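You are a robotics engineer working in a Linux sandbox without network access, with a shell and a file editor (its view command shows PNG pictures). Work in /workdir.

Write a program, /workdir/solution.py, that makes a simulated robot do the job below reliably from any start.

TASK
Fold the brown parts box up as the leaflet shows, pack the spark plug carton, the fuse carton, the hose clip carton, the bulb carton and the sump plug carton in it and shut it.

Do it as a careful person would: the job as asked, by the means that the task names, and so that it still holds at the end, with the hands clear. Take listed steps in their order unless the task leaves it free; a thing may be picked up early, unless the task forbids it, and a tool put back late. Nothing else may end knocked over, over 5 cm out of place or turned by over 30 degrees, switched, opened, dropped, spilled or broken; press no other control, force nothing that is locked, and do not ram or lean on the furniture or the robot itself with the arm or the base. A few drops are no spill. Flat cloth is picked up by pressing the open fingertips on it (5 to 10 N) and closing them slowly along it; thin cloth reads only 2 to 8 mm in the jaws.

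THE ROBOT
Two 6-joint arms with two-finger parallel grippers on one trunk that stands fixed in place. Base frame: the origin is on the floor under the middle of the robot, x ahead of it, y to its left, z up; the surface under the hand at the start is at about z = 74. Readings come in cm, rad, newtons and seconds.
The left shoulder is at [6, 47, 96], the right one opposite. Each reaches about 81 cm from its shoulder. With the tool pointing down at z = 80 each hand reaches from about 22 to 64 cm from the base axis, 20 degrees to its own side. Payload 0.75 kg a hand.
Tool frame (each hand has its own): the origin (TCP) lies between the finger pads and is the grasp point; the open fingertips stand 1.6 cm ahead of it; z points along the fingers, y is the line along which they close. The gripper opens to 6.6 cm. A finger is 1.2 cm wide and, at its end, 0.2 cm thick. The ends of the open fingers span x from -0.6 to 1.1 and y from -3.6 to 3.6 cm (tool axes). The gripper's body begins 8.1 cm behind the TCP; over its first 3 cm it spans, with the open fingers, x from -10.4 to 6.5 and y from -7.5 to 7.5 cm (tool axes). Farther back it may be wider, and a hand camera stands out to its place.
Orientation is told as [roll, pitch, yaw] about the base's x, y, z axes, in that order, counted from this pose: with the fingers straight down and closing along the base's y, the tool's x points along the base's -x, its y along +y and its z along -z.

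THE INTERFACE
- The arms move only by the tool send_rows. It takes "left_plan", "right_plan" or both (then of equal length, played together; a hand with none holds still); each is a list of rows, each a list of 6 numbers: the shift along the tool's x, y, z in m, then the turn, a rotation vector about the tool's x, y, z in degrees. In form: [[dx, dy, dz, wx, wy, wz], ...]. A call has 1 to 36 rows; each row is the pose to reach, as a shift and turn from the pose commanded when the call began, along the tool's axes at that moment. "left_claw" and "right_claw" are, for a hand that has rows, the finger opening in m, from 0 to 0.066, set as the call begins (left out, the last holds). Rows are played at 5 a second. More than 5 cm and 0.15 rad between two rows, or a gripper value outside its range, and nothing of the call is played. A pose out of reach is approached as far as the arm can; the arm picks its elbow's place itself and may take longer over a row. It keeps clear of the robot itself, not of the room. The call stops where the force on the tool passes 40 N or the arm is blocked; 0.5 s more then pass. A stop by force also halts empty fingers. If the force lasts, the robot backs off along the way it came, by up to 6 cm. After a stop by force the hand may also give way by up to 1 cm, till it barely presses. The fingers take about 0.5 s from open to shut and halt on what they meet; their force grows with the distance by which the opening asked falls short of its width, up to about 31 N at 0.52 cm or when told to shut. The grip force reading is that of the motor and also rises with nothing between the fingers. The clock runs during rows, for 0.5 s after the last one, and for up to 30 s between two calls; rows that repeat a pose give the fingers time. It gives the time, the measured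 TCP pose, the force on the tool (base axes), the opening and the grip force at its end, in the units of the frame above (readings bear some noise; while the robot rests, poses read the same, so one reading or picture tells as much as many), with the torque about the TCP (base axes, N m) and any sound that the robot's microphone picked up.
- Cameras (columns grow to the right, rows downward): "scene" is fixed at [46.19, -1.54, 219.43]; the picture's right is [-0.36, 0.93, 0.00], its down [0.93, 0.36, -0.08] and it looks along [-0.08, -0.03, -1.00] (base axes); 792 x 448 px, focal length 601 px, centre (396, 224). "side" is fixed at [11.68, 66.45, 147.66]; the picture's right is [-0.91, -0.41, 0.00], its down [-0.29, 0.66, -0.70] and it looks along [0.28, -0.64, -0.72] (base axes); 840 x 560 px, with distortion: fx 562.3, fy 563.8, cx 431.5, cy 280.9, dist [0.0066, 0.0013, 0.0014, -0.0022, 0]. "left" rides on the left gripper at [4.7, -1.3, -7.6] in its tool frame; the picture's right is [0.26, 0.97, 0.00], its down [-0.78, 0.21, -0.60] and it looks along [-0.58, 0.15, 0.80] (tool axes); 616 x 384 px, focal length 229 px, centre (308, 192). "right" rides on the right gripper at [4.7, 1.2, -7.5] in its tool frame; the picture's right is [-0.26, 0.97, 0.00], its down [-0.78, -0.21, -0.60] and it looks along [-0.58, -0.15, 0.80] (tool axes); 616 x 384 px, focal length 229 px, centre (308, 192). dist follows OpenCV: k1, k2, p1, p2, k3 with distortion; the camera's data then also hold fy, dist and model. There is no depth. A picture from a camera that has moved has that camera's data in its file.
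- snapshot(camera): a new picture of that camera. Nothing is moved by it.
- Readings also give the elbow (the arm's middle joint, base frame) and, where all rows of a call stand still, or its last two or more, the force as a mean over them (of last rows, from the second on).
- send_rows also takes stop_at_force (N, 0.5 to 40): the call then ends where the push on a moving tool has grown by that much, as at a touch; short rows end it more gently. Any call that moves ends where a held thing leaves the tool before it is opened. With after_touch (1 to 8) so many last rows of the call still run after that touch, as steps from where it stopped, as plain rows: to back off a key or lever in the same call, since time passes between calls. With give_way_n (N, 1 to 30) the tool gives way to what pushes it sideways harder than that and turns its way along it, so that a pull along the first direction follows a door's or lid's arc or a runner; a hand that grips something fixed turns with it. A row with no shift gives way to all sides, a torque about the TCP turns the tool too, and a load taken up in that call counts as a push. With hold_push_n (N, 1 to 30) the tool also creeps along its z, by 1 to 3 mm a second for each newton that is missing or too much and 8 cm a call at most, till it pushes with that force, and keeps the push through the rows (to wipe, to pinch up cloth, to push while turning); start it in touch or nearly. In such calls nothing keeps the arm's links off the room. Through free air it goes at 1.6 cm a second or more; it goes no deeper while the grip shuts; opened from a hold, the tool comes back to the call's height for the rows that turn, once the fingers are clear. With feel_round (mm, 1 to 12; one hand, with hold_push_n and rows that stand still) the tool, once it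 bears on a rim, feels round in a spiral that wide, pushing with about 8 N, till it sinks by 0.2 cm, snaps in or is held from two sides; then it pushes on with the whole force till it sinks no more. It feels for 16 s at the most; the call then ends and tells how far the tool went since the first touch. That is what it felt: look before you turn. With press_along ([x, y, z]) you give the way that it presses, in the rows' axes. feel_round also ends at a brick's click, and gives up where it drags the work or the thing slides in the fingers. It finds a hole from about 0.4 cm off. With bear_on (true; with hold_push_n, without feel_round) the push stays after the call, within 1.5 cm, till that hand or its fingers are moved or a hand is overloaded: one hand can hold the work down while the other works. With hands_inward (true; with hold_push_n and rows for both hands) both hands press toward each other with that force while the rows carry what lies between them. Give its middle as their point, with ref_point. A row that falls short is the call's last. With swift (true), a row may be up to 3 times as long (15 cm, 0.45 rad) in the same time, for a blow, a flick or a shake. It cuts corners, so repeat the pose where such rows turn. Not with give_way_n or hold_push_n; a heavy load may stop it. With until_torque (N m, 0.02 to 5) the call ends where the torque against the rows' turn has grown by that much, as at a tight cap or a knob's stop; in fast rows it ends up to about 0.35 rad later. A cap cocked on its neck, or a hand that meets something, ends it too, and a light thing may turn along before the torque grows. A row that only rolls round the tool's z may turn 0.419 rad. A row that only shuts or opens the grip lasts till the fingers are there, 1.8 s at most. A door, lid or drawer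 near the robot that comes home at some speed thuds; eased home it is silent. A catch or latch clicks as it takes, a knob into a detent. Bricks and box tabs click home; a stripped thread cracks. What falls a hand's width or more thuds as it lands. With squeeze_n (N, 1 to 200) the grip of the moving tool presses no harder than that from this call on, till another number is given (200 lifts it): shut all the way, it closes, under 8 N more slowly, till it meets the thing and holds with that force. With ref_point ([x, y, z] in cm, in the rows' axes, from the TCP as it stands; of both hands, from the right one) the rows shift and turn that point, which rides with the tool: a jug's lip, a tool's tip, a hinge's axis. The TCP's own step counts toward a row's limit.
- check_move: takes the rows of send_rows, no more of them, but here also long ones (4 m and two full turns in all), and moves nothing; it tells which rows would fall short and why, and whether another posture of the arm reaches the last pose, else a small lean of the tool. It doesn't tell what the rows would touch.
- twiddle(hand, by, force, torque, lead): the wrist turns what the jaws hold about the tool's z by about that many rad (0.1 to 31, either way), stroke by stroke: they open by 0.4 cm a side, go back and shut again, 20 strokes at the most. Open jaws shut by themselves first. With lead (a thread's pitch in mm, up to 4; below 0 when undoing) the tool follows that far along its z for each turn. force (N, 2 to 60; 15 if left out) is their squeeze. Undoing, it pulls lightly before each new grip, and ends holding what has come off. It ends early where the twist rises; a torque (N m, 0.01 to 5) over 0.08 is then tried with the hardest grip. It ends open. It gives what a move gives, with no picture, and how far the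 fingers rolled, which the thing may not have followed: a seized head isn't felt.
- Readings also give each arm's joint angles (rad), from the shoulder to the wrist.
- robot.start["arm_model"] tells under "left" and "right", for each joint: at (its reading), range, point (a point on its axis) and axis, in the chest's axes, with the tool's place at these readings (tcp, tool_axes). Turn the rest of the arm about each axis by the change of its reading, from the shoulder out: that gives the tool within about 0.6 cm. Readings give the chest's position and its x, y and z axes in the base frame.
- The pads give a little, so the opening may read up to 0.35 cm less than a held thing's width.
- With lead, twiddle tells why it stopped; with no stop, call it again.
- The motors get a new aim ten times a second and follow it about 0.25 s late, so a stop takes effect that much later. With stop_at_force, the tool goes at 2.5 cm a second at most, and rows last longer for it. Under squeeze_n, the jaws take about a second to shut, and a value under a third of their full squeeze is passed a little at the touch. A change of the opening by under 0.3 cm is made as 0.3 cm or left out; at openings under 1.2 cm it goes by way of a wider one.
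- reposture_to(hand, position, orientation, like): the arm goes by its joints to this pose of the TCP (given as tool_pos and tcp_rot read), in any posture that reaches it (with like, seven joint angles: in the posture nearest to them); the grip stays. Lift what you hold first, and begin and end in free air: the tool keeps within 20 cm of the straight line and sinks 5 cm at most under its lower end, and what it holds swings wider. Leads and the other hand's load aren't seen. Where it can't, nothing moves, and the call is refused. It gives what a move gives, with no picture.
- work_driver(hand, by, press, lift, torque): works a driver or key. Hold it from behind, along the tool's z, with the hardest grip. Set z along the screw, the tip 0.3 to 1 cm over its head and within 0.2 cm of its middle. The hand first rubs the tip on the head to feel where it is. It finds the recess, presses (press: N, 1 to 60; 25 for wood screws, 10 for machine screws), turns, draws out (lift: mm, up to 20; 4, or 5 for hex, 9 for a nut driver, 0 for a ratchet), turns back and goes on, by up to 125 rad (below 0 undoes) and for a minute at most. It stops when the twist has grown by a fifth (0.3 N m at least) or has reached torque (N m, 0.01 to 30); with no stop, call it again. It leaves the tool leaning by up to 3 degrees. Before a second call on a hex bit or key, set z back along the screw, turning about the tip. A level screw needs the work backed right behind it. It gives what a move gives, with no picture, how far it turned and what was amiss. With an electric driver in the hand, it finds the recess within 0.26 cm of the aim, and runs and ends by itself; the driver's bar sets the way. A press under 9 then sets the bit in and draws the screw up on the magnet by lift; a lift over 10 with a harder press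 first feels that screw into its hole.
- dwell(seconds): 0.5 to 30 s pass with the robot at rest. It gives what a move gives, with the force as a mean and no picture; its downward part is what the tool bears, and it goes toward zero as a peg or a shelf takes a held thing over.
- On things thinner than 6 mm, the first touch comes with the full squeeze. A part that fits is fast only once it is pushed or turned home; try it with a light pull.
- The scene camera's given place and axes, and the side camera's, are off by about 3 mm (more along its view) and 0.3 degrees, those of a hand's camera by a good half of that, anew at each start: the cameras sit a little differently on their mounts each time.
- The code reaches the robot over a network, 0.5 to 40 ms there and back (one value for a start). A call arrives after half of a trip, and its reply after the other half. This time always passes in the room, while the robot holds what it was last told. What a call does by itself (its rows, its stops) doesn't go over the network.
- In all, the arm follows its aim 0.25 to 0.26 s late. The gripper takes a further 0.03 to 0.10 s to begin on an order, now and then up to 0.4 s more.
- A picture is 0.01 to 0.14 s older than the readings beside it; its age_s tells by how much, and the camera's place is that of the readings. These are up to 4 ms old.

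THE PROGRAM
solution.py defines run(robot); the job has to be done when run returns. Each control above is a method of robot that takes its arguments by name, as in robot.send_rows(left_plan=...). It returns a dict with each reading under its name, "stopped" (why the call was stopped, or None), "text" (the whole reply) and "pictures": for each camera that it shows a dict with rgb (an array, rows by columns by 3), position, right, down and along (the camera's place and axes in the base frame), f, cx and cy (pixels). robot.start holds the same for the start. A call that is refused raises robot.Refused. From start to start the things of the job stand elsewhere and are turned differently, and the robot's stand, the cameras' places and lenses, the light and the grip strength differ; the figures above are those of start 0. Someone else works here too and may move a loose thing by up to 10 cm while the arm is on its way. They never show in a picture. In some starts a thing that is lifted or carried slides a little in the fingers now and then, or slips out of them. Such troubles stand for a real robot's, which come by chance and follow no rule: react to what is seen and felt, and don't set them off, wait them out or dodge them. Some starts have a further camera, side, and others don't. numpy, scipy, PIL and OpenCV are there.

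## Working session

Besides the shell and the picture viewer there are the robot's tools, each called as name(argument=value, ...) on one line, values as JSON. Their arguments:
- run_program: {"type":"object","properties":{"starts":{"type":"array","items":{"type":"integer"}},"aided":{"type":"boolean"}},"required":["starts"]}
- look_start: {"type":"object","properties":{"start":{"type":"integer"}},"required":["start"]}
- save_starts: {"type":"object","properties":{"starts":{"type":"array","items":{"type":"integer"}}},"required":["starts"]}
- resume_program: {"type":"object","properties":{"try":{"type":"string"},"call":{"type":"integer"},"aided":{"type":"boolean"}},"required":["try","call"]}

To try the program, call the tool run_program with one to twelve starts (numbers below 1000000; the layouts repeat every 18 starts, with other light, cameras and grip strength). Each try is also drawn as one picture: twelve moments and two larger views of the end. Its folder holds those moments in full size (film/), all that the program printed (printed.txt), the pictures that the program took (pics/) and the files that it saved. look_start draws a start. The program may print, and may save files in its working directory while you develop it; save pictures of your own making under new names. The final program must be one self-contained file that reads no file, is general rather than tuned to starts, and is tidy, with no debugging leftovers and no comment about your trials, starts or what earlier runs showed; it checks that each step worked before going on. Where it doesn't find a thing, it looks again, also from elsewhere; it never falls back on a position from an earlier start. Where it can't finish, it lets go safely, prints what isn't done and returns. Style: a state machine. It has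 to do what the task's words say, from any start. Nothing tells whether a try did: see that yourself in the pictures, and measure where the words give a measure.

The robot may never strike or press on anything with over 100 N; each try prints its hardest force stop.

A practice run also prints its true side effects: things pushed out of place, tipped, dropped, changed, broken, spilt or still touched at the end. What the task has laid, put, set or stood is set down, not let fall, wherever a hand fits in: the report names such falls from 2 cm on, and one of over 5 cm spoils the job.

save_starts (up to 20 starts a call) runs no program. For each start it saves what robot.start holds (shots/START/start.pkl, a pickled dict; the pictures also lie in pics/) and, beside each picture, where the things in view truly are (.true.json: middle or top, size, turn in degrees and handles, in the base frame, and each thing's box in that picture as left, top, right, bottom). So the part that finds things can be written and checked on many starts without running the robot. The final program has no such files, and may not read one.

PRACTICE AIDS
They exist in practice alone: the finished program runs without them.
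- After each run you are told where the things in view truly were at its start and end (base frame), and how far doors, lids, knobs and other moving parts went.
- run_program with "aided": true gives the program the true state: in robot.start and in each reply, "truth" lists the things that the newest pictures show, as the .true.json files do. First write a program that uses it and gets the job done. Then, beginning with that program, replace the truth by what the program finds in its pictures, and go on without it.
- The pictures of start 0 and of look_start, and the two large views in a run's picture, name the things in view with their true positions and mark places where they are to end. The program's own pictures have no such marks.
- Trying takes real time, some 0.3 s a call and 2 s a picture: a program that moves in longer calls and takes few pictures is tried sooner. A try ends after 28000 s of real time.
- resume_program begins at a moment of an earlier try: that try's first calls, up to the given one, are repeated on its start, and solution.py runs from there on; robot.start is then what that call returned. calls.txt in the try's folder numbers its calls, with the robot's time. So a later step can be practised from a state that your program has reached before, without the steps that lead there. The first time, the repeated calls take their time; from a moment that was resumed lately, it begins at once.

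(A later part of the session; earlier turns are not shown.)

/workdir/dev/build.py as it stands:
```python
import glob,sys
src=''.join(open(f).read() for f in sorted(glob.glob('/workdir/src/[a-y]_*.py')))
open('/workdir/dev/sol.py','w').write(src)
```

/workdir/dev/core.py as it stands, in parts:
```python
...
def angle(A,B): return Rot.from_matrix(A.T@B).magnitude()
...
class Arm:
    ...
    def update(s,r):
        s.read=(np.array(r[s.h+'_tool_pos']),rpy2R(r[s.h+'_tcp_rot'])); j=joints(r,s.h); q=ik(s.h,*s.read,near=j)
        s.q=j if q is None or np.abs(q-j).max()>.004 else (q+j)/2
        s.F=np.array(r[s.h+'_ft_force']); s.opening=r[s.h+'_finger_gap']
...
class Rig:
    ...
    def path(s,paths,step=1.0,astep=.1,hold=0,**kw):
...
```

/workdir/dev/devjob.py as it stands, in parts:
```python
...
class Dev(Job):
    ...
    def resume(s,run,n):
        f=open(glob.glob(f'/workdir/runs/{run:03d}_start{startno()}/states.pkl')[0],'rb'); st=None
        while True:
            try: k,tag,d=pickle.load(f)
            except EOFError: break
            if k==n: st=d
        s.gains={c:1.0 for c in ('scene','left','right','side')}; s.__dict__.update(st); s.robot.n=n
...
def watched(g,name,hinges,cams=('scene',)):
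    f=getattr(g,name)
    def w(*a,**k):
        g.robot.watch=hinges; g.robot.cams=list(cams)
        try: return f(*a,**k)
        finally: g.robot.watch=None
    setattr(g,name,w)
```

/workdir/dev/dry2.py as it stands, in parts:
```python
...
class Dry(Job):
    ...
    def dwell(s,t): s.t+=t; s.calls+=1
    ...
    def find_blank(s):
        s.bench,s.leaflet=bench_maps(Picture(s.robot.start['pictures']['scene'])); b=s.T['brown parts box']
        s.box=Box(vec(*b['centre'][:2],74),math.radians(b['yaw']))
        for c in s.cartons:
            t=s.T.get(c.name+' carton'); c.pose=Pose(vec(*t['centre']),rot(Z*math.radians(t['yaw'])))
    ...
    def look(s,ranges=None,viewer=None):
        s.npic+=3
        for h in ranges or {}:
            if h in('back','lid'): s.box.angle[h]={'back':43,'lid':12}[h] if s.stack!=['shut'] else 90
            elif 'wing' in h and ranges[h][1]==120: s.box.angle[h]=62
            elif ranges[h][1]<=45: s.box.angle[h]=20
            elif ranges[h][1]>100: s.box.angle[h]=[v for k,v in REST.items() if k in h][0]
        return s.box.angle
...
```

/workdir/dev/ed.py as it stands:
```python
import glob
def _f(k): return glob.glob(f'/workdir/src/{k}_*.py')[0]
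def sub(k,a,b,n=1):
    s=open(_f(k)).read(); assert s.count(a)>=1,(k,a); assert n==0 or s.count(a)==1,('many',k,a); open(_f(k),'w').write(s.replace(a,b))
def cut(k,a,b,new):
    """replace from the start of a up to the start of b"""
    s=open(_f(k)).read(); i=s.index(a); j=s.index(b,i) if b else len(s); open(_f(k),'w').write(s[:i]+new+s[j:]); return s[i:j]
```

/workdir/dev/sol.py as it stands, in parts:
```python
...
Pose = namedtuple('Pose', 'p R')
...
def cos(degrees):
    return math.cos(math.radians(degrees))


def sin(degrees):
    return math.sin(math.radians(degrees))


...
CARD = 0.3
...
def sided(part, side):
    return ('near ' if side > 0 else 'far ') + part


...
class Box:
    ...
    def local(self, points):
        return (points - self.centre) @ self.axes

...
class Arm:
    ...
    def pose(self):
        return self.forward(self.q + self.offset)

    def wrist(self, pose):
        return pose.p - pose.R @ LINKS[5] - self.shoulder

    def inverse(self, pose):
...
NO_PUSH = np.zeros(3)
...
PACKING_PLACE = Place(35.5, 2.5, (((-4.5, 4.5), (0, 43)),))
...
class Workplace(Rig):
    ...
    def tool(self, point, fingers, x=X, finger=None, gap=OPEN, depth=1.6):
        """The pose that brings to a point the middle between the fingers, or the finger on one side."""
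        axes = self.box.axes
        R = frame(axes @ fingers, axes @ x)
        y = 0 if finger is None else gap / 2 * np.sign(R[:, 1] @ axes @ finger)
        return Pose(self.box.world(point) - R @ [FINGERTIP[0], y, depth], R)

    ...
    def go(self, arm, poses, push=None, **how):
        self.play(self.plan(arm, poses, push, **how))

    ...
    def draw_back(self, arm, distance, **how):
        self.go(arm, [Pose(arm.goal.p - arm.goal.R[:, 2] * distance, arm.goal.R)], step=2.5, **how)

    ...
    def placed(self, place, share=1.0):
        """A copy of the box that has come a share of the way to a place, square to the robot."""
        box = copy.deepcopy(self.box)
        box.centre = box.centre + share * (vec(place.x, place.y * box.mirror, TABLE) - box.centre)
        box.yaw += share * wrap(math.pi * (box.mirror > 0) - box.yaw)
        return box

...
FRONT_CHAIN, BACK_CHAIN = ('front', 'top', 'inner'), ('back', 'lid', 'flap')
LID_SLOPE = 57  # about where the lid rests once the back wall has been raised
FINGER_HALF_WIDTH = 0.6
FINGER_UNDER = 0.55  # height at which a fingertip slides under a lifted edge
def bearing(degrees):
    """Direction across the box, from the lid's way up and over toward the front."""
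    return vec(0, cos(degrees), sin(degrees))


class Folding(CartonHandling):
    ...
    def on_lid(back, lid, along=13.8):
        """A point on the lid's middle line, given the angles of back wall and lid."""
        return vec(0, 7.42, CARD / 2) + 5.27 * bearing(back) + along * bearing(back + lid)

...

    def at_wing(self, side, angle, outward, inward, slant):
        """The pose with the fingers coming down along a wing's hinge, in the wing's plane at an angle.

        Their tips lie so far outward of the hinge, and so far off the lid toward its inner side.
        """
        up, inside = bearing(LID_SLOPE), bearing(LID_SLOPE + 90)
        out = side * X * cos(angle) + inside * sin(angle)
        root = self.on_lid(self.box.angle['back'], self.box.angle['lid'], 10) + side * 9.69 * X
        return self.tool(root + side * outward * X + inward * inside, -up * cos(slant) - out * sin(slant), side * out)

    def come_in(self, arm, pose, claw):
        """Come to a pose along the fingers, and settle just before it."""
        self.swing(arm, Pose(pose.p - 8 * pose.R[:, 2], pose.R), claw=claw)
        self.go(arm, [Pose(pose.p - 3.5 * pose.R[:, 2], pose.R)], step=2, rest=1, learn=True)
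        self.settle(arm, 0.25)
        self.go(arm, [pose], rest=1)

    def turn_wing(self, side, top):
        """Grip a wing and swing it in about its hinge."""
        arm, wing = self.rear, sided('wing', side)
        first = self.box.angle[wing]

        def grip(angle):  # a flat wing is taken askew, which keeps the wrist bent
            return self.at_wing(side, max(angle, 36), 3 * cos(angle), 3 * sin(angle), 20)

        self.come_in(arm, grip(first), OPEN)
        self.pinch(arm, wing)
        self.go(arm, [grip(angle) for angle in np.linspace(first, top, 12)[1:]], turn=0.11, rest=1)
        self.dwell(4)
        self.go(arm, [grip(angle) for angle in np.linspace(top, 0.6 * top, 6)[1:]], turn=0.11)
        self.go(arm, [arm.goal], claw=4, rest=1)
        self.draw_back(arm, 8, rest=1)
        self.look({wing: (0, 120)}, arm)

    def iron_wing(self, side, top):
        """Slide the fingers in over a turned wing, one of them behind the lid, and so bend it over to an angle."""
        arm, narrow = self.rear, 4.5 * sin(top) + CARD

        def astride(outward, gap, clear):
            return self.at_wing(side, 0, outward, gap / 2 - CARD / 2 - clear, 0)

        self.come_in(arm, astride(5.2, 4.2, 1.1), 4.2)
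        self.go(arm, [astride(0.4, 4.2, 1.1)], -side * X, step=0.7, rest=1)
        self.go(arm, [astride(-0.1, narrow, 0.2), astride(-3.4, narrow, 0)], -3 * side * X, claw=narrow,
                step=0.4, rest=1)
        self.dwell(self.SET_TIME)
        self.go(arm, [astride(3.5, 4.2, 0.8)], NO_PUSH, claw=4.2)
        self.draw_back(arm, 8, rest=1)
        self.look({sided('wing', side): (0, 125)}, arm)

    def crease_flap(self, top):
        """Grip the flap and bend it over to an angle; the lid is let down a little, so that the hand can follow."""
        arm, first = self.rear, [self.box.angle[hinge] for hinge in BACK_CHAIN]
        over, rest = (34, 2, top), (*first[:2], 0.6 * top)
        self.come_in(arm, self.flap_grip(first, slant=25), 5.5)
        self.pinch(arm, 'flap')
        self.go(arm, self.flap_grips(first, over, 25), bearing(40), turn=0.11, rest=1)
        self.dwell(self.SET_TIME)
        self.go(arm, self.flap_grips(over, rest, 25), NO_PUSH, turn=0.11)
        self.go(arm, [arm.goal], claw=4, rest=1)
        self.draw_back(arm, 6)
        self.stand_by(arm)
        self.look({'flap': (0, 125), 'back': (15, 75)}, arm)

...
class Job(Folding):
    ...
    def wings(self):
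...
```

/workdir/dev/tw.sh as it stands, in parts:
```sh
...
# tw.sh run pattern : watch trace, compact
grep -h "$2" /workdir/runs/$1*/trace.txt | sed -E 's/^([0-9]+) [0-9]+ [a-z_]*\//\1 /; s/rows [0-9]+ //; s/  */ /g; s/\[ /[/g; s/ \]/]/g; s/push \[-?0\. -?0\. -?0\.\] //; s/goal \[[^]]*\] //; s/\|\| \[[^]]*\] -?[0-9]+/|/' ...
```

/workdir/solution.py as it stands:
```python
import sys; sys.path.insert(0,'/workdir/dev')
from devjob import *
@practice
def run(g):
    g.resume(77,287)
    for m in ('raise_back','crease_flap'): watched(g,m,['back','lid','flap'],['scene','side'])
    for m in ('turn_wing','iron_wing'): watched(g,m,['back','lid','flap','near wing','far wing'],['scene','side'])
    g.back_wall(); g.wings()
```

```bash
cd /workdir/dev; python - <<'E'
from ed import *
cut('f','    def at_wing(self','    def come_in(self','''    def at_wing(self, side, outward, inward, slope, angle=0, slant=0):
        """The pose with the fingers coming down a slope along a wing's hinge, in the wing's plane at an angle.

        Their tips lie so far outward of the hinge, and so far off the lid toward its inner side.
        """
        back, lid = self.box.angle['back'], self.box.angle['lid']
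        out = side * X * cos(angle) + bearing(slope + 90) * sin(angle)
        point = self.on_lid(back, lid, 10) + side * (9.69 + outward) * X + inward * bearing(back + lid + 90)
        return self.tool(point, -bearing(slope) * cos(slant) - out * sin(slant), side * out)

''')
sub('f',"return self.at_wing(side, max(angle, 36), 3 * cos(angle), 3 * sin(angle), 20)","return self.at_wing(side, 3 * cos(angle), 3 * sin(angle), 55, max(angle, 36), 20)")
sub('f',"LID_SLOPE = 57  # about where the lid rests once the back wall has been raised\n","")
sub('f',"self.look({wing: (0, 120)}, arm)","self.look({'back': (15, 75), wing: (0, 120)}, arm)")
cut('f','    def iron_wing(self','    def crease_flap(self','''    def iron_wing(self, side, top):
        """Slide the fingers in over a turned wing, one of them behind the lid, and so bend it over to an angle."""
        arm, wide, narrow = self.rear, 4.4, 4.5 * sin(top) + CARD
        slope = self.box.angle['back'] + self.box.angle['lid'] - 2

        def astride(outward, gap, clear):
            return self.at_wing(side, outward, gap / 2 - CARD / 2 - clear, slope)

        self.come_in(arm, astride(5.2, wide, 1.1), wide)
        self.go(arm, [astride(0.4, wide, 1.1)], -side * X, step=0.7, rest=1)
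        self.go(arm, [astride(-1.3, wide, 0.7)], step=0.4, rest=1)
        if side * self.box.local(arm.pose.p)[0] < side * self.box.local(arm.goal.p)[0] + 1.3:
            self.go(arm, [astride(-3.4, narrow, 0.1)], claw=narrow, step=0.4, rest=1)
            self.dwell(self.SET_TIME)
        self.go(arm, [astride(3.5, wide, 0.8)], NO_PUSH, claw=wide)
        self.draw_back(arm, 8, rest=1)
        self.look({'back': (15, 75), sided('wing', side): (0, 125)}, arm)

''')
E
python build.py
cat > t_wing.py <<'E'
from dry2 import *
np.set_printoptions(precision=2,suppress=True,linewidth=200)
g=Dry(0); g.find_blank(); g.box=g.placed(PACKING_PLACE)
A=g.rear
for fold in ((36,0),(43,0),(48,2)):
  g.box.angle.update(back=fold[0],lid=fold[1]); print(fold)
  for side in (1,-1):
    for a in (0,70,112):
        P=g.at_wing(side,3*cos(a),3*sin(a),55,max(a,36),20); B=Pose(P.p-8*P.R[:,2],P.R); print(side,a,A.inverse(P),A.inverse(B),round(np.linalg.norm(A.wrist(B)),1))
    for u in (5.2,-3.4):
        P=g.at_wing(side,u,1,sum(fold)-2); B=Pose(P.p-8*P.R[:,2],P.R); print(side,'iron',u,A.inverse(P),A.inverse(B),round(np.linalg.norm(A.wrist(B)),1))
E
python t_wing.py; python dry2.py 0 0 2>&1 | tail -20
```

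```text
(36, 0)
1 0 [ 1.1  -0.    2.49 -0.41  0.19  2.19] [ 1.13 -0.33  2.51 -0.19  0.5   1.98] 24.4
1 70 [1.   0.05 2.24 0.1  0.56 2.18] [ 0.98 -0.17  2.19  0.08  0.82  2.19] 32.8
1 112 [0.82 0.17 2.07 0.4  0.82 2.47] [0.75 0.01 1.99 0.34 1.07 2.51] 37.9
1 iron 5.2 [ 0.7   0.16  2.69  2.07  0.81 -1.26] [ 0.37 -0.16  2.78  1.55  0.88 -0.93] 16.6
1 iron -3.4 [ 0.49  0.28  2.43  1.73  0.84 -1.05] [ 0.24  0.06  2.5   1.4   0.96 -0.86] 24.6
-1 0 [ 0.42  0.77  1.18  0.49  1.33 -0.44] [ 0.36  0.73  1.02  0.46  1.55 -0.41] 55.6
-1 70 [ 0.54  0.61  1.34  0.33  1.17 -0.84] [ 0.49  0.52  1.23  0.31  1.37 -0.82] 52.7
-1 112 [ 0.63  0.42  1.68  0.22  0.78 -1.42] [ 0.6   0.25  1.66  0.19  0.97 -1.41] 45.0
-1 iron 5.2 [ 0.27  0.68  1.6   1.23  1.01 -0.53] [ 0.13  0.56  1.65  1.13  1.14 -0.5 ] 45.2
-1 iron -3.4 [ 0.33  0.5   1.98  1.4   0.92 -0.74] [ 0.16  0.35  2.03  1.23  1.05 -0.67] 36.8
(43, 0)
1 0 [ 1.12 -0.02  2.44 -0.34  0.26  2.14] [ 1.15 -0.33  2.45 -0.19  0.56  2.  ] 26.1
1 70 [1.02 0.06 2.18 0.08 0.61 2.22] [ 1.01 -0.15  2.13  0.06  0.87  2.23] 34.5
1 112 [0.84 0.18 2.01 0.38 0.86 2.52] [0.78 0.03 1.92 0.33 1.1  2.56] 39.3
1 iron 5.2 [ 0.8   0.03  2.61  1.87  0.58 -0.92] [ 0.56 -0.3   2.68  1.32  0.72 -0.48] 19.6
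1 iron -3.4 [ 0.58  0.18  2.37  1.54  0.68 -0.74] [ 0.38 -0.05  2.43  1.22  0.84 -0.53] 26.7
-1 0 [ 0.44  0.77  1.13  0.49  1.37 -0.4 ] [ 0.38  0.74  0.95  0.47  1.59 -0.36] 56.3
-1 70 [ 0.56  0.62  1.28  0.32  1.21 -0.8 ] [ 0.52  0.54  1.15  0.31  1.42 -0.78] 53.8
-1 112 [ 0.65  0.42  1.62  0.2   0.83 -1.37] [ 0.63  0.26  1.6   0.18  1.01 -1.36] 46.2
-1 iron 5.2 [ 0.33  0.64  1.54  1.06  0.96 -0.32] [ 0.2   0.5   1.59  0.98  1.09 -0.29] 46.4
-1 iron -3.4 [ 0.4   0.43  1.93  1.22  0.83 -0.5 ] [ 0.25  0.27  1.97  1.07  0.98 -0.42] 38.2
(48, 2)
1 0 [ 1.14 -0.02  2.39 -0.31  0.32  2.12] [ 1.17 -0.31  2.39 -0.19  0.6   2.02] 27.7
1 70 [1.04 0.07 2.12 0.06 0.65 2.26] [ 1.03 -0.13  2.07  0.05  0.9   2.27] 36.0
1 112 [0.87 0.19 1.96 0.37 0.89 2.57] [0.81 0.05 1.87 0.32 1.13 2.6 ] 40.7
1 iron 5.2 [ 0.89 -0.02  2.5   1.47  0.44 -0.43] [ 0.72 -0.33  2.55  0.99  0.64 -0.01] 23.3
1 iron -3.4 [ 0.67  0.14  2.28  1.24  0.59 -0.36] [ 0.51 -0.1   2.32  0.98  0.78 -0.16] 29.6
-1 0 [ 0.46  0.78  1.08  0.48  1.4  -0.36] [ 0.4   0.75  0.88  0.47  1.63 -0.32] 57.1
-1 70 [ 0.59  0.64  1.21  0.32  1.25 -0.76] [ 0.54  0.57  1.08  0.3   1.46 -0.74] 54.8
-1 112 [ 0.68  0.44  1.57  0.18  0.86 -1.33] [ 0.65  0.28  1.54  0.17  1.05 -1.32] 47.4
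-1 iron 5.2 [ 0.39  0.61  1.47  0.87  0.94 -0.1 ] [ 0.29  0.47  1.5   0.81  1.09 -0.08] 48.1
-1 iron -3.4 [ 0.47  0.4   1.85  1.    0.79 -0.23] [ 0.35  0.23  1.88  0.88  0.95 -0.16] 40.3
start 0
The box is folded, packed and shut.
  t 1014 calls 539 pics 120 cpu 21 ['spark plug:l:0.0', 'fuse:l:0.2', 'hose clip:l:0.1', 'bulb:r:0.4', 'spark plug:l:1.4', 'fuse:l:2.1', 'hose clip:l:0.2', 'bulb:r:2.0', 'sump plug:r:1.4']
```

```bash
cd /workdir/dev; python dry2.py 1 0 2>&1 | tail -40 | cut -c1-200; cat > stub.py <<'E'
import sys; sys.path.insert(0,'/workdir/dev')
from devjob import *
@practice
def run(g):
    g.resume(83,400)
    for m in ('crease_flap',): watched(g,m,['back','lid','flap'],['scene','side'])
    for m in ('turn_wing','iron_wing'): watched(g,m,['back','lid','flap','near wing','far wing'],['scene','side'])
    g.wings()
E
cp stub.py ../solution.py
```

```text
start 0
   survey t 62 apart 99.0 low 9.1 plat 6.2 leaf 35.0 q1 0.86 cart 99.0
   sides t 264 apart 3.6 low 3.4 plat 1.9 leaf 59.1 q1 0.96 cart 3.9
   front_ears t 68 apart 5.5 low 4.3 plat 6.8 leaf 49.5 q1 1.06 cart 99.0
   front_wall t 115 apart 2.2 low 1.5 plat 6.0 leaf 48.7 q1 1.09 cart 3.9
   back_ears t 62 apart 9.0 low 4.9 plat 2.7 leaf 55.0 q1 0.98 cart 8.9
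   back_wall t 84 apart 4.1 low 2.7 plat 6.8 leaf 45.2 q1 1.05 cart 3.9
   wings t 131 apart 3.3 low 4.6 plat 2.3 leaf 46.1 q1 0.87 cart 99.0
   pack t 151 apart 24.3 low 9.2 plat 5.0 leaf 58.6 q1 1.08 cart 6.9
   shut t 77 apart 2.9 low 4.9 plat 10.0 leaf 38.8 q1 0.81 cart 99.0
The box is folded, packed and shut.
  t 1014 calls 539 pics 120 cpu 16 ['spark plug:l:0.0', 'fuse:l:0.2', 'hose clip:l:0.1', 'bulb:r:0.4', 'spark plug:l:1.4', 'fuse:l:2.1', 'hose clip:l:0.2', 'bulb:r:2.0', 'sump plug:r:1.4']
```

```bash
cd /workdir/dev; cat dry2.py | cut -c1-240
```

```text
"""dry run: ideal arms, truth instead of vision"""
import traceback,sys,json,pickle,time
from sol import *
from scipy.spatial.distance import cdist
np.set_printoptions(precision=1,suppress=True,linewidth=200)
class Fake:
    class Refused(Exception): pass
    def __init__(s,n): s.start=pickle.load(open(f'/workdir/shots/{n}/start.pkl','rb'))
def truth(n):
    import glob
    T={}
    for f in glob.glob(f'/workdir/shots/{n}/pics/*.true.json'): T.update({t['name']:t for t in json.load(open(f))['things']})
    return T
REST={'side':92,'front ear':88,'back ear':95,'wing':95,'flap':76}
class Dry(Job):
    TRIES=1
    def __init__(s,n,verbose=0):
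        super().__init__(Fake(n)); s.T=truth(n); s.verbose=verbose; s.t=0; s.calls=0; s.npic=0; s.clear(); s.moves=[]; s.stack=[]
    def clear(s): s.where={}; s.w=dict(apart=99,low=99,plat=99,leaf=0,q1=0,cart=99)
    def reposture(s,arm,p): arm.q=arm.inverse(Pose(p,TOOL_DOWN)); arm.restart()
    def dwell(s,t): s.t+=t; s.calls+=1
    def settle(s,*a): s.t+=1; s.calls+=1
    def find_blank(s):
        s.bench,s.leaflet=bench_maps(Picture(s.robot.start['pictures']['scene'])); b=s.T['brown parts box']
        s.box=Box(vec(*b['centre'][:2],74),math.radians(b['yaw']))
        for c in s.cartons:
            t=s.T.get(c.name+' carton'); c.pose=Pose(vec(*t['centre']),rot(Z*math.radians(t['yaw'])))
    def calibrate_on_blank(s):
        for arm in s.arms:
            for offset, away, across, roll in CALIBRATION_VIEWS:
                point = s.box.centre + vec(*offset) * [1, arm.side, 1]
                out = unit((point - arm.shoulder) * [1, 1, 0])
                axes = frame(-Z + out * away + np.cross(Z, out) * across * arm.side, rot(Z * math.radians(roll * arm.side)) @ -out)
                s.swing(arm, arm.raised(Pose(point, axes), 0), claw=OPEN, rest=2)
            s.stow(arm)
    def find_cartons(s): pass
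    def spot(s,*a): s.npic+=1; return 0.
    def hand_picture(s,a): return None
    def cartons_show(s): return False
    def look(s,ranges=None,viewer=None):
        s.npic+=3
        for h in ranges or {}:
            if h in('back','lid'): s.box.angle[h]={'back':43,'lid':12}[h] if s.stack!=['shut'] else 90
            elif 'wing' in h and ranges[h][1]==120: s.box.angle[h]=62
            elif ranges[h][1]<=45: s.box.angle[h]=20
            elif ranges[h][1]>100: s.box.angle[h]=[v for k,v in REST.items() if k in h][0]
        return s.box.angle
    def pinch(s,arm,what): s.go(arm,[arm.goal],claw=0,rest=4)
    def transfer(s,c,plan,*a):
        s.moves.append(f'{c.name}:{plan.arm.name[0]}:{plan.cost:.1f}'); s.cw=c.size[1]; c.fit=lambda *a:(None,0); s.cur=c
        r=super().transfer(c,plan,*a); s.cw=0; s.cur=None; return r
    def slide(s,c): s.moves.append(f'SLIDE {c.name}'); s.cur=c; super().slide(c); s.cur=None
    cw=0; cur=None
    def clamp_front(s): s.cw=1; super().clamp_front(); s.cw=0
    def play(s,*plans,**o):
        n=max(len(p.rows) for p in plans); w=s.w; s.t+=n*.2+.5; s.calls+=1
        for p in plans:
            if p.claw is not None: p.arm.gap=max(p.claw,s.cw)
            if p.push is not None: p.arm.push=p.push
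        if s.box is None or s.cartons[0].pose is None: return
        others=cKDTree(np.vstack([c.points() for c in s.cartons if c is not s.cur and c not in s.packed]+[np.zeros((1,3))]))
        for k in range(n):
            for p in plans:
                A=p.arm; q=p.rows[min(k,len(p.rows)-1)]
                if abs(q-A.wanted).max()>.5: print('JUMP',s.stack,A.name,A.wanted,q)
                A.q=A.wanted=q; w['q1']=max(w['q1'],q[1])
            P={A:A.pose.p+gripper_points(A.gap)@A.pose.R.T for A in s.arms}
            old=dict(w)
            if np.linalg.norm(s.arms[0].pose.p-s.arms[1].pose.p)<35: w['apart']=min(w['apart'],cdist(*P.values()).min())
            for p in plans:
                A=p.arm; x=P[A]; b=x[gripper_points(A.gap)[:,2]<-7]; w['low']=min(w['low'],b[:,2].min()-74)
                w['plat']=min(w['plat'],np.hypot((x[:,0]-18).clip(0),(x[:,2]-83.3).clip(0)).min()); w['leaf']=max(w['leaf'],(x[:,0]-.8*(x[:,2]-74))[abs(x[:,1])<46].max(initial=0))
                w['cart']=min(w['cart'],others.query(x,distance_upper_bound=9)[0].min())
            for key in w:
                if w[key]!=old[key]: s.where[key]=' '.join(f'{f.name}:{f.lineno}' for f in traceback.extract_stack()[:-1] if 'sol.py' in f.filename and f.name not in('run','go','swing'))[-75:]+f' row {k}/{n}'
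def traced(name):
    def f(s,*a,**k):
        s.clear(); s.stack=[name]; t=s.t
        try: return getattr(Job,name)(s,*a,**k)
        finally:
            w=s.w; bad=[f'\n        {k} {s.where[k]}' for k,b in dict(apart=w['apart']<1.3,low=w['low']<1.5,plat=w['plat']<1.3,leaf=w['leaf']>59.5 and name!='pack',cart=w['cart']<1).items() if b]
            if s.verbose or bad: print('  ',name,f't {s.t-t:.0f}',' '.join(f'{k} {v:.1f}' if k!='q1' else f'q1 {v:.2f}' for k,v in w.items()),*bad)
    return f
for x in list(State)[:-1]: setattr(Dry,x.name.lower(),traced(x.name.lower()))
if __name__=='__main__':
    for n in map(int,sys.argv[2:]):
        t0=time.time(); g=Dry(n,int(sys.argv[1])); print('start',n); g.run(); print('  t %.0f calls %d pics %d cpu %.0f'%(g.t,g.calls,g.npic,time.time()-t0),g.moves)
```

resume_program(try="083_start38", call=400, aided=true)

```text
start 38: the program ran to its end; ended at 756 s after 143 calls; force stops 0; side effects: kit box is still touched; picture: runs/084_start38/film.png
truly, at the start (base frame, cm): brown parts box middle [41.0, 2.0, 74.1], turned 172.0 degrees; spark plug carton middle [27.0, 41.8, 75.1], turned 19.0 degrees; brown parts box inside top [40.9, 1.8, 74.3], turned 172.0 degrees; fuse carton middle [42.8, 44.6, 75.0], turned 35.0 degrees; hose clip carton middle [54.2, 31.7, 75.2], turned 151.0 degrees; bulb carton middle [44.2, -41.0, 75.1], turned -85.0 degrees; sump plug carton middle [33.6, -35.9, 75.1], turned 161.0 degrees; brown parts box back wall middle [39.5, -8.0, 74.1], turned to -0.0 degrees (shut 90.0, open 0.0); brown parts box right back ear middle [26.9, -6.1, 74.1], turned to 0.0 degrees (shut 90.0, open 0.0); brown parts box lid middle [38.2, -17.5, 74.1], turned to -0.0 degrees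 (shut 90.0, open 0.0); brown parts box right lid wing middle [26.5, -16.1, 74.1], turned to 0.0 degrees (shut 90.0, open 0.0); brown parts box right side middle [28.3, 3.8, 74.1], turned to 0.0 degrees (shut 90.0, open 0.0); brown parts box inner wall middle [43.3, 17.8, 74.1], turned to -0.0 degrees (shut 90.0, open 0.0); brown parts box wall top middle [42.9, 14.9, 74.1], turned to -0.0 degrees (shut 90.0, open 0.0); brown parts box front wall middle [42.4, 11.9, 74.1], turned to -0.0 degrees (shut 90.0, open 0.0); brown parts box left back ear middle [52.2, -9.8, 74.1], turned to 0.0 degrees (shut 90.0, open 0.0)
truly, at the end (base frame, cm): brown parts box middle [36.2, 1.8, 74.1], turned -180.0 degrees; spark plug carton middle [27.0, 41.8, 75.1], turned 19.0 degrees; brown parts box inside top [36.2, 1.6, 74.3], turned -180.0 degrees; fuse carton middle [42.8, 44.6, 75.0], turned 35.0 degrees; hose clip carton middle [54.2, 31.7, 75.2], turned 151.0 degrees; bulb carton middle [44.2, -41.0, 75.1], turned -85.0 degrees; sump plug carton middle [33.9, -43.8, 75.1], turned -179.0 degrees; brown parts box inner wall middle [36.2, 8.5, 76.8], turned to 87.3 degrees (shut 90.0, open 0.0); brown parts box front wall middle [36.2, 9.2, 76.8], turned to 89.5 degrees (shut 90.0, open 0.0); brown parts box wall top middle [36.2, 8.9, 79.4], turned to 91.9 degrees (shut 90.0, open 0.0); brown parts box left front ear middle [43.4, 8.9, 76.8], turned to 89.6 degrees (shut 90.0, open 0.0); brown parts box left side middle [46.3, 1.9, 76.8], turned to 90.5 degrees (shut 90.0, open 0.0); brown parts box back wall middle [36.2, -7.8, 75.6], turned to 33.0 degrees (shut 90.0, open 0.0); brown parts box left back ear middle [43.4, -5.1, 76.8], turned to 92.0 degrees (shut 90.0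, open 0.0); brown parts box right back ear middle [29.0, -4.8, 76.8], turned to 98.9 degrees (shut 90.0, open 0.0); brown parts box right side middle [26.1, 1.8, 76.8], turned to 90.6 degrees (shut 90.0, open 0.0)
truly, parts that move: brown parts box back wall turns from 90 (shut) to 0 (open) degrees: -0 at the start, -0.1 to 90.5 on the way, 33 at the end; brown parts box right back ear turns from 90 (shut) to 0 (open) degrees: 0 at the start, 0 to 99.6 on the way, 98.9 at the end; brown parts box lid turns from 90 (shut) to 0 (open) degrees: -0 at the start, -1.9 to 5.6 on the way, -1.9 at the end; brown parts box right lid wing turns from 90 (shut) to 0 (open) degrees: 0 at the start, 0 to 0.5 on the way, 0.5 at the end; brown parts box right side turns from 90 (shut) to 0 (open) degrees: 0 at the start, 0 to 90.7 on the way, 90.6 at the end; brown parts box inner wall turns from 90 (shut) to 0 (open) degrees: -0 at the start, -0 to 87.3 on the way, 87.3 at the end; brown parts box wall top turns from 90 (shut) to 0 (open) degrees: -0 at the start, -0 to 92.4 on the way, 91.9 at the end; brown parts box front wall turns from 90 (shut) to 0 (open) degrees: -0 at the start, -0 to 89.5 on the way, 89.5 at the end
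```

```bash
cd /workdir/runs/084*; cat out.txt | cut -c1-200; grep "||" trace.txt | sed -E 's/ rows [0-9]+//; s/ push [^]]*\]//; s/wings\///' | cut -c1-170 | tail -62
```

```text
wings @400 t=0
  hold_down['left', 0.5, 28] @400 t=0
      look@405 box [36.15  2.05] 181.2 err [-0.05 -0.05] 0.2 far front ear=80(89.6)
  turn_wing[-1, 112] @408 t=654
      look@438 box [36.26  1.76] 181.0 err [-0.04 -0.04] -0.0 back=40(39.6) far front ear=80(89.6) far wing=65(63.5)
  iron_wing[-1, 152] @438 t=676
      look@471 box [36.21  1.74] 180.6 err [ 0.01 -0.06] 0.6 back=38(37.9) far front ear=80(89.6) far wing=72(72.1)
  iron_wing[-1, 167] @471 t=703
   !! call 493 stopped: stopped in row 4 (right hand): the held thing left the tool; the commanded pose is now the measured one | clock: 715.6 left_tool_pos: [36.28, 2.31, 75.59] left_tcp_rot: [-0.471
      look@513 box [36.2   1.71] 180.5 err [ 0.   -0.09] 0.5 back=36(35.3) far front ear=80(89.6) far wing=81(78.4)
  iron_wing[-1, 168] @513 t=731
      look@543 box [36.19  1.73] 180.3 err [-0.01 -0.07] 0.3 back=34(33.0) far front ear=80(89.6) far wing=79(77.4)
Traceback (most recent call last):
  File "/workdir/dev/devjob.py", line 93, in run
    try: body(g)
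         ~~~~^^^
  File "solution.py", line 8, in run
    g.wings()
    ~~~~~~~^^
  File "/workdir/dev/devjob.py", line 85, in f
    try: return getattr(Job,name)(s,*a,**k)
                ~~~~~~~~~~~~~~~~~^^^^^^^^^^
  File "/workdir/dev/sol.py", line 1980, in wings
    self.overbend(wing, partial(self.iron_wing, side), 152, 87, 95)
    ~~~~~~~~~~~~~^^^^^^^^^^^^^^^^^^^^^^^^^^^^^^^^^^^^^^^^^^^^^^^^^^
  File "/workdir/dev/sol.py", line 1904, in overbend
    raise Trouble(f'the {hinge} springs back to {self.box.angle[hinge]:.0f} degrees')
sol.Trouble: the far wing springs back to 79 degrees

end @543 t=756 real 248 cpu 8
411 656 turn_wing r goal [-15.54  22.12  18.96] off [ 0.03  0.19 -0.16] F [3.91 0.52 0.1 ] gap 6.6 || [-0.15  0.16] -0 41.7 ? ? ? 0.3
414 658 turn_wing r goal [-14.29  20.43  14.98] off [-0.01  0.06 -0.21] F [-1.42 -1.07  0.7 ] gap 6.6 || [-0.15  0.16] -0 41.7 ? ? ? 0.3
417 659 turn_wing r goal [-13.32  19.12  11.88] off [-0.04 -0.04  0.04] F [-0.62 -0.69  0.4 ] gap 6.6 || [-0.15  0.16] -0 41.7 ? ? ? 0.3
420 661 turn_wing r goal [-13.32  19.12  11.88] off [ 0.04 -0.09  0.04] F [-0.3   0.01  4.3 ] gap 0.4 || [-0.15  0.16] -0 30.8 ? ? ? 31.4
423 666 turn_wing r goal [-8.27 17.04 14.09] off [-0.   -0.34  0.17] F [-1.57 -3.07  0.7 ] gap 0.21 || [-0.05  0.16] -0 40.1 5.6 2.7 ? 111.0
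429 673 turn_wing r goal [-11.16  17.05  14.08] off [-0.05 -0.1   0.05] F [0.92 0.98 0.1 ] gap 0.22 || [-0.15  0.26] -0 39.6 ? ? ? 67.7
432 674 turn_wing r goal [-11.16  17.05  14.08] off [-0.14 -0.17  0.05] F [-0.42 -0.99 -0.1 ] gap 4.02 || [-0.15  0.26] -0 39.6 ? ? ? 63.5
435 676 turn_wing r goal [-12.22  19.3   21.68] off [ 0.    0.17 -0.13] F [-0.19  0.6  -1.3 ] gap 4.02 || [-0.15  0.26] -0 39.6 ? ? ? 63.5
441 680 iron_wing r goal [-15.14  26.28  16.36] off [-0.03  0.17 -0.34] F [-2.    0.03 -0.6 ] gap 4.42 || [-0.04 -0.04] 0 39.6 ? ? ? 63.5
444 681 iron_wing r goal [-15.14  22.69  13.65] off [ 0.11 -0.12 -0.32] F [1.9  0.17 0.2 ] gap 4.42 || [-0.04 -0.04] 0 39.6 ? ? ? 63.5
447 682 iron_wing r goal [-15.14  22.69  13.65] off [0.01 0.04 0.02] F [-0.31 -0.69 -1.  ] gap 4.42 || [-0.04 -0.04] 0 39.6 ? ? ? 63.5
450 684 iron_wing r goal [-15.14  19.9   11.54] off [ 0.    0.12 -0.1 ] F [ 3.22  1.35 -0.2 ] gap 4.42 || [-0.04 -0.04] 0 39.6 ? ? ? 63.5
453 686 iron_wing r goal [-10.34  19.9   11.54] off [-0.05  0.07 -0.1 ] F [-5.33 -1.71 -2.1 ] gap 4.42 || [-0.04 -0.04] 0 37.8 ? ? ? 100.2
456 688 iron_wing r goal [-8.64 19.65 11.85] off [-0.37  0.23 -0.07] F [-5.72 -1.1  -1.9 ] gap 4.42 || [-0.04 -0.04] 0 39.4 -0.6 2.6 ? 119.8
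459 690 iron_wing r goal [-6.54 19.89 11.55] off [-0.49  0.29  0.02] F [-5.82 -1.4  -1.7 ] gap 2.3 || [ 0.06 -0.04] 0 38.8 -1.4 2.5 ? 150.2
465 701 iron_wing r goal [-13.44  19.71  11.78] off [-0.05  0.28  0.01] F [ 3.21  0.85 -0.3 ] gap 4.39 || [ 0.06 -0.04] -1 37.9 ? ? ? 71.6
468 703 iron_wing r goal [-13.44  26.09  16.6 ] off [-0.07  0.33 -0.03] F [-3.01 -0.45 -1.  ] gap 4.39 || [ 0.06 -0.04] -1 37.9 ? ? ? 72.1
474 705 iron_wing r goal [-15.14  26.92  15.59] off [-0.01  0.2  -0.4 ] F [3.1  0.47 0.5 ] gap 4.39 || [ 0.01 -0.06] 0 37.9 ? ? ? ?
477 706 iron_wing r goal [-15.14  23.21  13.04] off [ 0.   -0.05 -0.4 ] F [3.3  0.47 0.6 ] gap 4.39 || [ 0.01 -0.06] 0 37.9 ? ? ? 72.1
480 707 iron_wing r goal [-15.14  23.21  13.04] off [-0.15 -0.03  0.27] F [-1.7   0.02 -1.3 ] gap 4.39 || [ 0.01 -0.06] 0 37.9 ? ? ? 72.1
483 708 iron_wing r goal [-15.14  23.21  13.04] off [ 0.09  0.07 -0.05] F [-0.2 -0.1  1.3] gap 4.39 || [ 0.01 -0.06] 0 37.9 ? ? ? 72.1
486 710 iron_wing r goal [-15.14  20.33  11.06] off [ 0.28 -0.02 -0.19] F [3.01 0.87 0.8 ] gap 4.39 || [ 0.01 -0.06] 0 37.9 ? ? ? 72.1
489 712 iron_wing r goal [-10.34  20.33  11.06] off [ 0.26  0.01 -0.34] F [-4.2  -0.26 -2.1 ] gap 4.39 || [ 0.01 -0.06] 0 37.2 ? ? ? 107.4
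492 714 iron_wing r goal [-8.64 20.09 11.38] off [-0.03  0.08 -0.21] F [-4.61 -1.05 -3.1 ] gap 4.39 || [ 0.01 -0.06] -1 38.9 -1.3 2.4 ? 127.3
495 716 iron_wing r goal [-6.54 20.65 10.62] off [-1.1  -0.08  0.22] F [ 1.51  0.78 -0.8 ] gap 1.27 || [ 0.01 -0.06] 0 38.2 -1.6 2.4 ? 162.1
498 717 iron_wing l goal [-0.18 -0.57  1.81] off [-0.1   0.06  0.07] F [ 1.1   0.39 24.3 ] gap 0.0 || [ 0.01 -0.06] 0 38.0 -1.6 2.4 ? 163.9
498 717 iron_wing r goal [-6.54 20.65 10.62] off [-0.86 -0.06  0.15] F [-5.81 -1.04 -1.9 ] gap 1.27 || [ 0.01 -0.06] 0 38.0 -1.6 2.4 ? 163.9
501 718 iron_wing r goal [-6.54 20.65 10.62] off [-0.13  0.15 -0.08] F [-4.31 -0.86 -2.3 ] gap 1.25 || [ 0.01 -0.06] 0 37.1 -1.6 2.4 ? 166.6
507 729 iron_wing r goal [-13.44  20.15  11.3 ] off [ 0.04  0.27 -0.07] F [ 2.81  0.77 -0.4 ] gap 4.45 || [ 0.01 -0.06] -1 35.3 ? ? ? 78.4
510 731 iron_wing r goal [-13.44  26.74  15.83] off [ 0.05  0.18 -0.08] F [-3.1  -0.37 -1.8 ] gap 4.45 || [ 0.01 -0.06] -1 35.3 ? ? ? ?
516 733 iron_wing r goal [-15.14  27.63  14.65] off [-0.14  0.04 -0.06] F [ 2.39 -0.92  0.4 ] gap 4.45 || [ 0.   -0.09] -0 35.3 ? ? ? ?
519 735 iron_wing r goal [-15.14  23.8   12.28] off [ 0.04 -0.22 -0.09] F [2.41 1.18 1.  ] gap 4.45 || [ 0.   -0.09] -0 35.3 ? ? ? 80.5
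522 736 iron_wing r goal [-15.14  20.83  10.44] off [ 0.12  0.08 -0.19] F [ 2.7  -0.12  0.9 ] gap 4.45 || [ 0.   -0.09] -0 35.3 ? ? ? 80.5
525 738 iron_wing r goal [-10.34  20.83  10.44] off [ 0.08  0.04 -0.11] F [-2.51 -0.98 -2.4 ] gap 4.45 || [ 0.   -0.09] -0 35.0 ? ? ? 104.5
528 740 iron_wing r goal [-8.64 20.6  10.77] off [ 0.07  0.05 -0.02] F [-3.8   0.43 -1.2 ] gap 4.45 || [ 0.   -0.09] -0 35.8 -1.6 2.3 ? 126.2
531 742 iron_wing r goal [-6.54 21.15  9.96] off [-0.23  0.05  0.11] F [-4.3  -0.36 -0.8 ] gap 1.14 || [ 0.   -0.09] -0 34.8 -1.9 2.3 ? 167.4
537 754 iron_wing r goal [-13.44  20.66  10.69] off [ 0.02  0.27 -0.05] F [3.2  0.17 1.3 ] gap 4.36 || [ 0.   -0.09] -0 33.0 ? ? ? 77.4
540 756 iron_wing r goal [-13.44  27.46  14.9 ] off [-0.01  0.01 -0.11] F [-2.61 -0.88 -1.7 ] gap 4.36 || [ 0.   -0.09] -0 33.0 ? ? ? ?
```

```bash
cd /workdir/dev; python - <<'E'
from ed import *
sub('f',"""        self.go(arm, [astride(3.5, wide, 0.8)], NO_PUSH, claw=wide)
""","""        self.go(arm, [astride(3.5, narrow, 0.1)], NO_PUSH)  # opened, the fingers would catch the wing from inside
""")
E
python build.py
```

```text
(no output)
```

resume_program(try="083_start38", call=400, aided=true)

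```text
start 38: the program ran to its end; ended at 822 s after 210 calls; force stops 0; side effects: none; picture: runs/085_start38/film.png
truly, at the start (base frame, cm): brown parts box middle [41.0, 2.0, 74.1], turned 172.0 degrees; spark plug carton middle [27.0, 41.8, 75.1], turned 19.0 degrees; brown parts box inside top [40.9, 1.8, 74.3], turned 172.0 degrees; fuse carton middle [42.8, 44.6, 75.0], turned 35.0 degrees; hose clip carton middle [54.2, 31.7, 75.2], turned 151.0 degrees; bulb carton middle [44.2, -41.0, 75.1], turned -85.0 degrees; sump plug carton middle [33.6, -35.9, 75.1], turned 161.0 degrees; brown parts box back wall middle [39.5, -8.0, 74.1], turned to -0.0 degrees (shut 90.0, open 0.0); brown parts box right back ear middle [26.9, -6.1, 74.1], turned to 0.0 degrees (shut 90.0, open 0.0); brown parts box lid middle [38.2, -17.5, 74.1], turned to -0.0 degrees (shut 90.0, open 0.0); brown parts box right lid wing middle [26.5, -16.1, 74.1], turned to 0.0 degrees (shut 90.0, open 0.0); brown parts box right side middle [28.3, 3.8, 74.1], turned to 0.0 degrees (shut 90.0, open 0.0); brown parts box inner wall middle [43.3, 17.8, 74.1], turned to -0.0 degrees (shut 90.0, open 0.0); brown parts box wall top middle [42.9, 14.9, 74.1], turned to -0.0 degrees (shut 90.0, open 0.0); brown parts box front wall middle [42.4, 11.9, 74.1], turned to -0.0 degrees (shut 90.0, open 0.0); brown parts box left back ear middle [52.2, -9.8, 74.1], turned to 0.0 degrees (shut 90.0, open 0.0)
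truly, at the end (base frame, cm): brown parts box middle [36.4, 1.8, 74.1], turned -179.0 degrees; spark plug carton middle [27.0, 41.8, 75.1], turned 19.0 degrees; brown parts box inside top [36.4, 1.7, 74.3], turned -179.0 degrees; fuse carton middle [42.8, 44.6, 75.0], turned 35.0 degrees; hose clip carton middle [54.2, 31.7, 75.2], turned 151.0 degrees; bulb carton middle [44.2, -41.0, 75.1], turned -85.0 degrees; sump plug carton middle [33.9, -43.8, 75.1], turned -179.0 degrees; brown parts box wall top middle [36.3, 8.9, 79.4], turned to 91.7 degrees (shut 90.0, open 0.0); brown parts box inner wall middle [36.3, 8.5, 76.8], turned to 87.5 degrees (shut 90.0, open 0.0); brown parts box lid flap middle [36.8, -20.8, 87.1], turned to 71.2 degrees (shut 90.0, open 0.0); brown parts box front wall middle [36.3, 9.3, 76.8], turned to 89.5 degrees (shut 90.0, open 0.0); brown parts box left side middle [46.5, 2.0, 76.8], turned to 90.5 degrees (shut 90.0, open 0.0); brown parts box right side middle [26.3, 1.6, 76.8], turned to 90.6 degrees (shut 90.0, open 0.0); brown parts box right back ear middle [29.3, -4.9, 76.8], turned to 98.8 degrees (shut 90.0, open 0.0); brown parts box left back ear middle [43.7, -5.0, 76.8], turned to 91.9 degrees (shut 90.0, open 0.0); brown parts box back wall middle [36.6, -7.8, 75.7], turned to 34.9 degrees (shut 90.0, open 0.0)
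truly, parts that move: brown parts box back wall turns from 90 (shut) to 0 (open) degrees: -0 at the start, -0 to 42.3 on the way, 34.9 at the end; brown parts box right back ear turns from 90 (shut) to 0 (open) degrees: 0 at the start, 0 to 99 on the way, 98.8 at the end; brown parts box lid turns from 90 (shut) to 0 (open) degrees: -0 at the start, -2.2 to 5.4 on the way, -0.8 at the end; brown parts box right lid wing turns from 90 (shut) to 0 (open) degrees: 0 at the start, 0 to 167 on the way, 99.4 at the end; brown parts box right side turns from 90 (shut) to 0 (open) degrees: 0 at the start, 0 to 90.7 on the way, 90.6 at the end; brown parts box inner wall turns from 90 (shut) to 0 (open) degrees: -0 at the start, -0 to 87.5 on the way, 87.5 at the end; brown parts box wall top turns from 90 (shut) to 0 (open) degrees: -0 at the start, -0 to 92.2 on the way, 91.7 at the end; brown parts box front wall turns from 90 (shut) to 0 (open) degrees: -0 at the start, -0 to 89.5 on the way, 89.5 at the end
```

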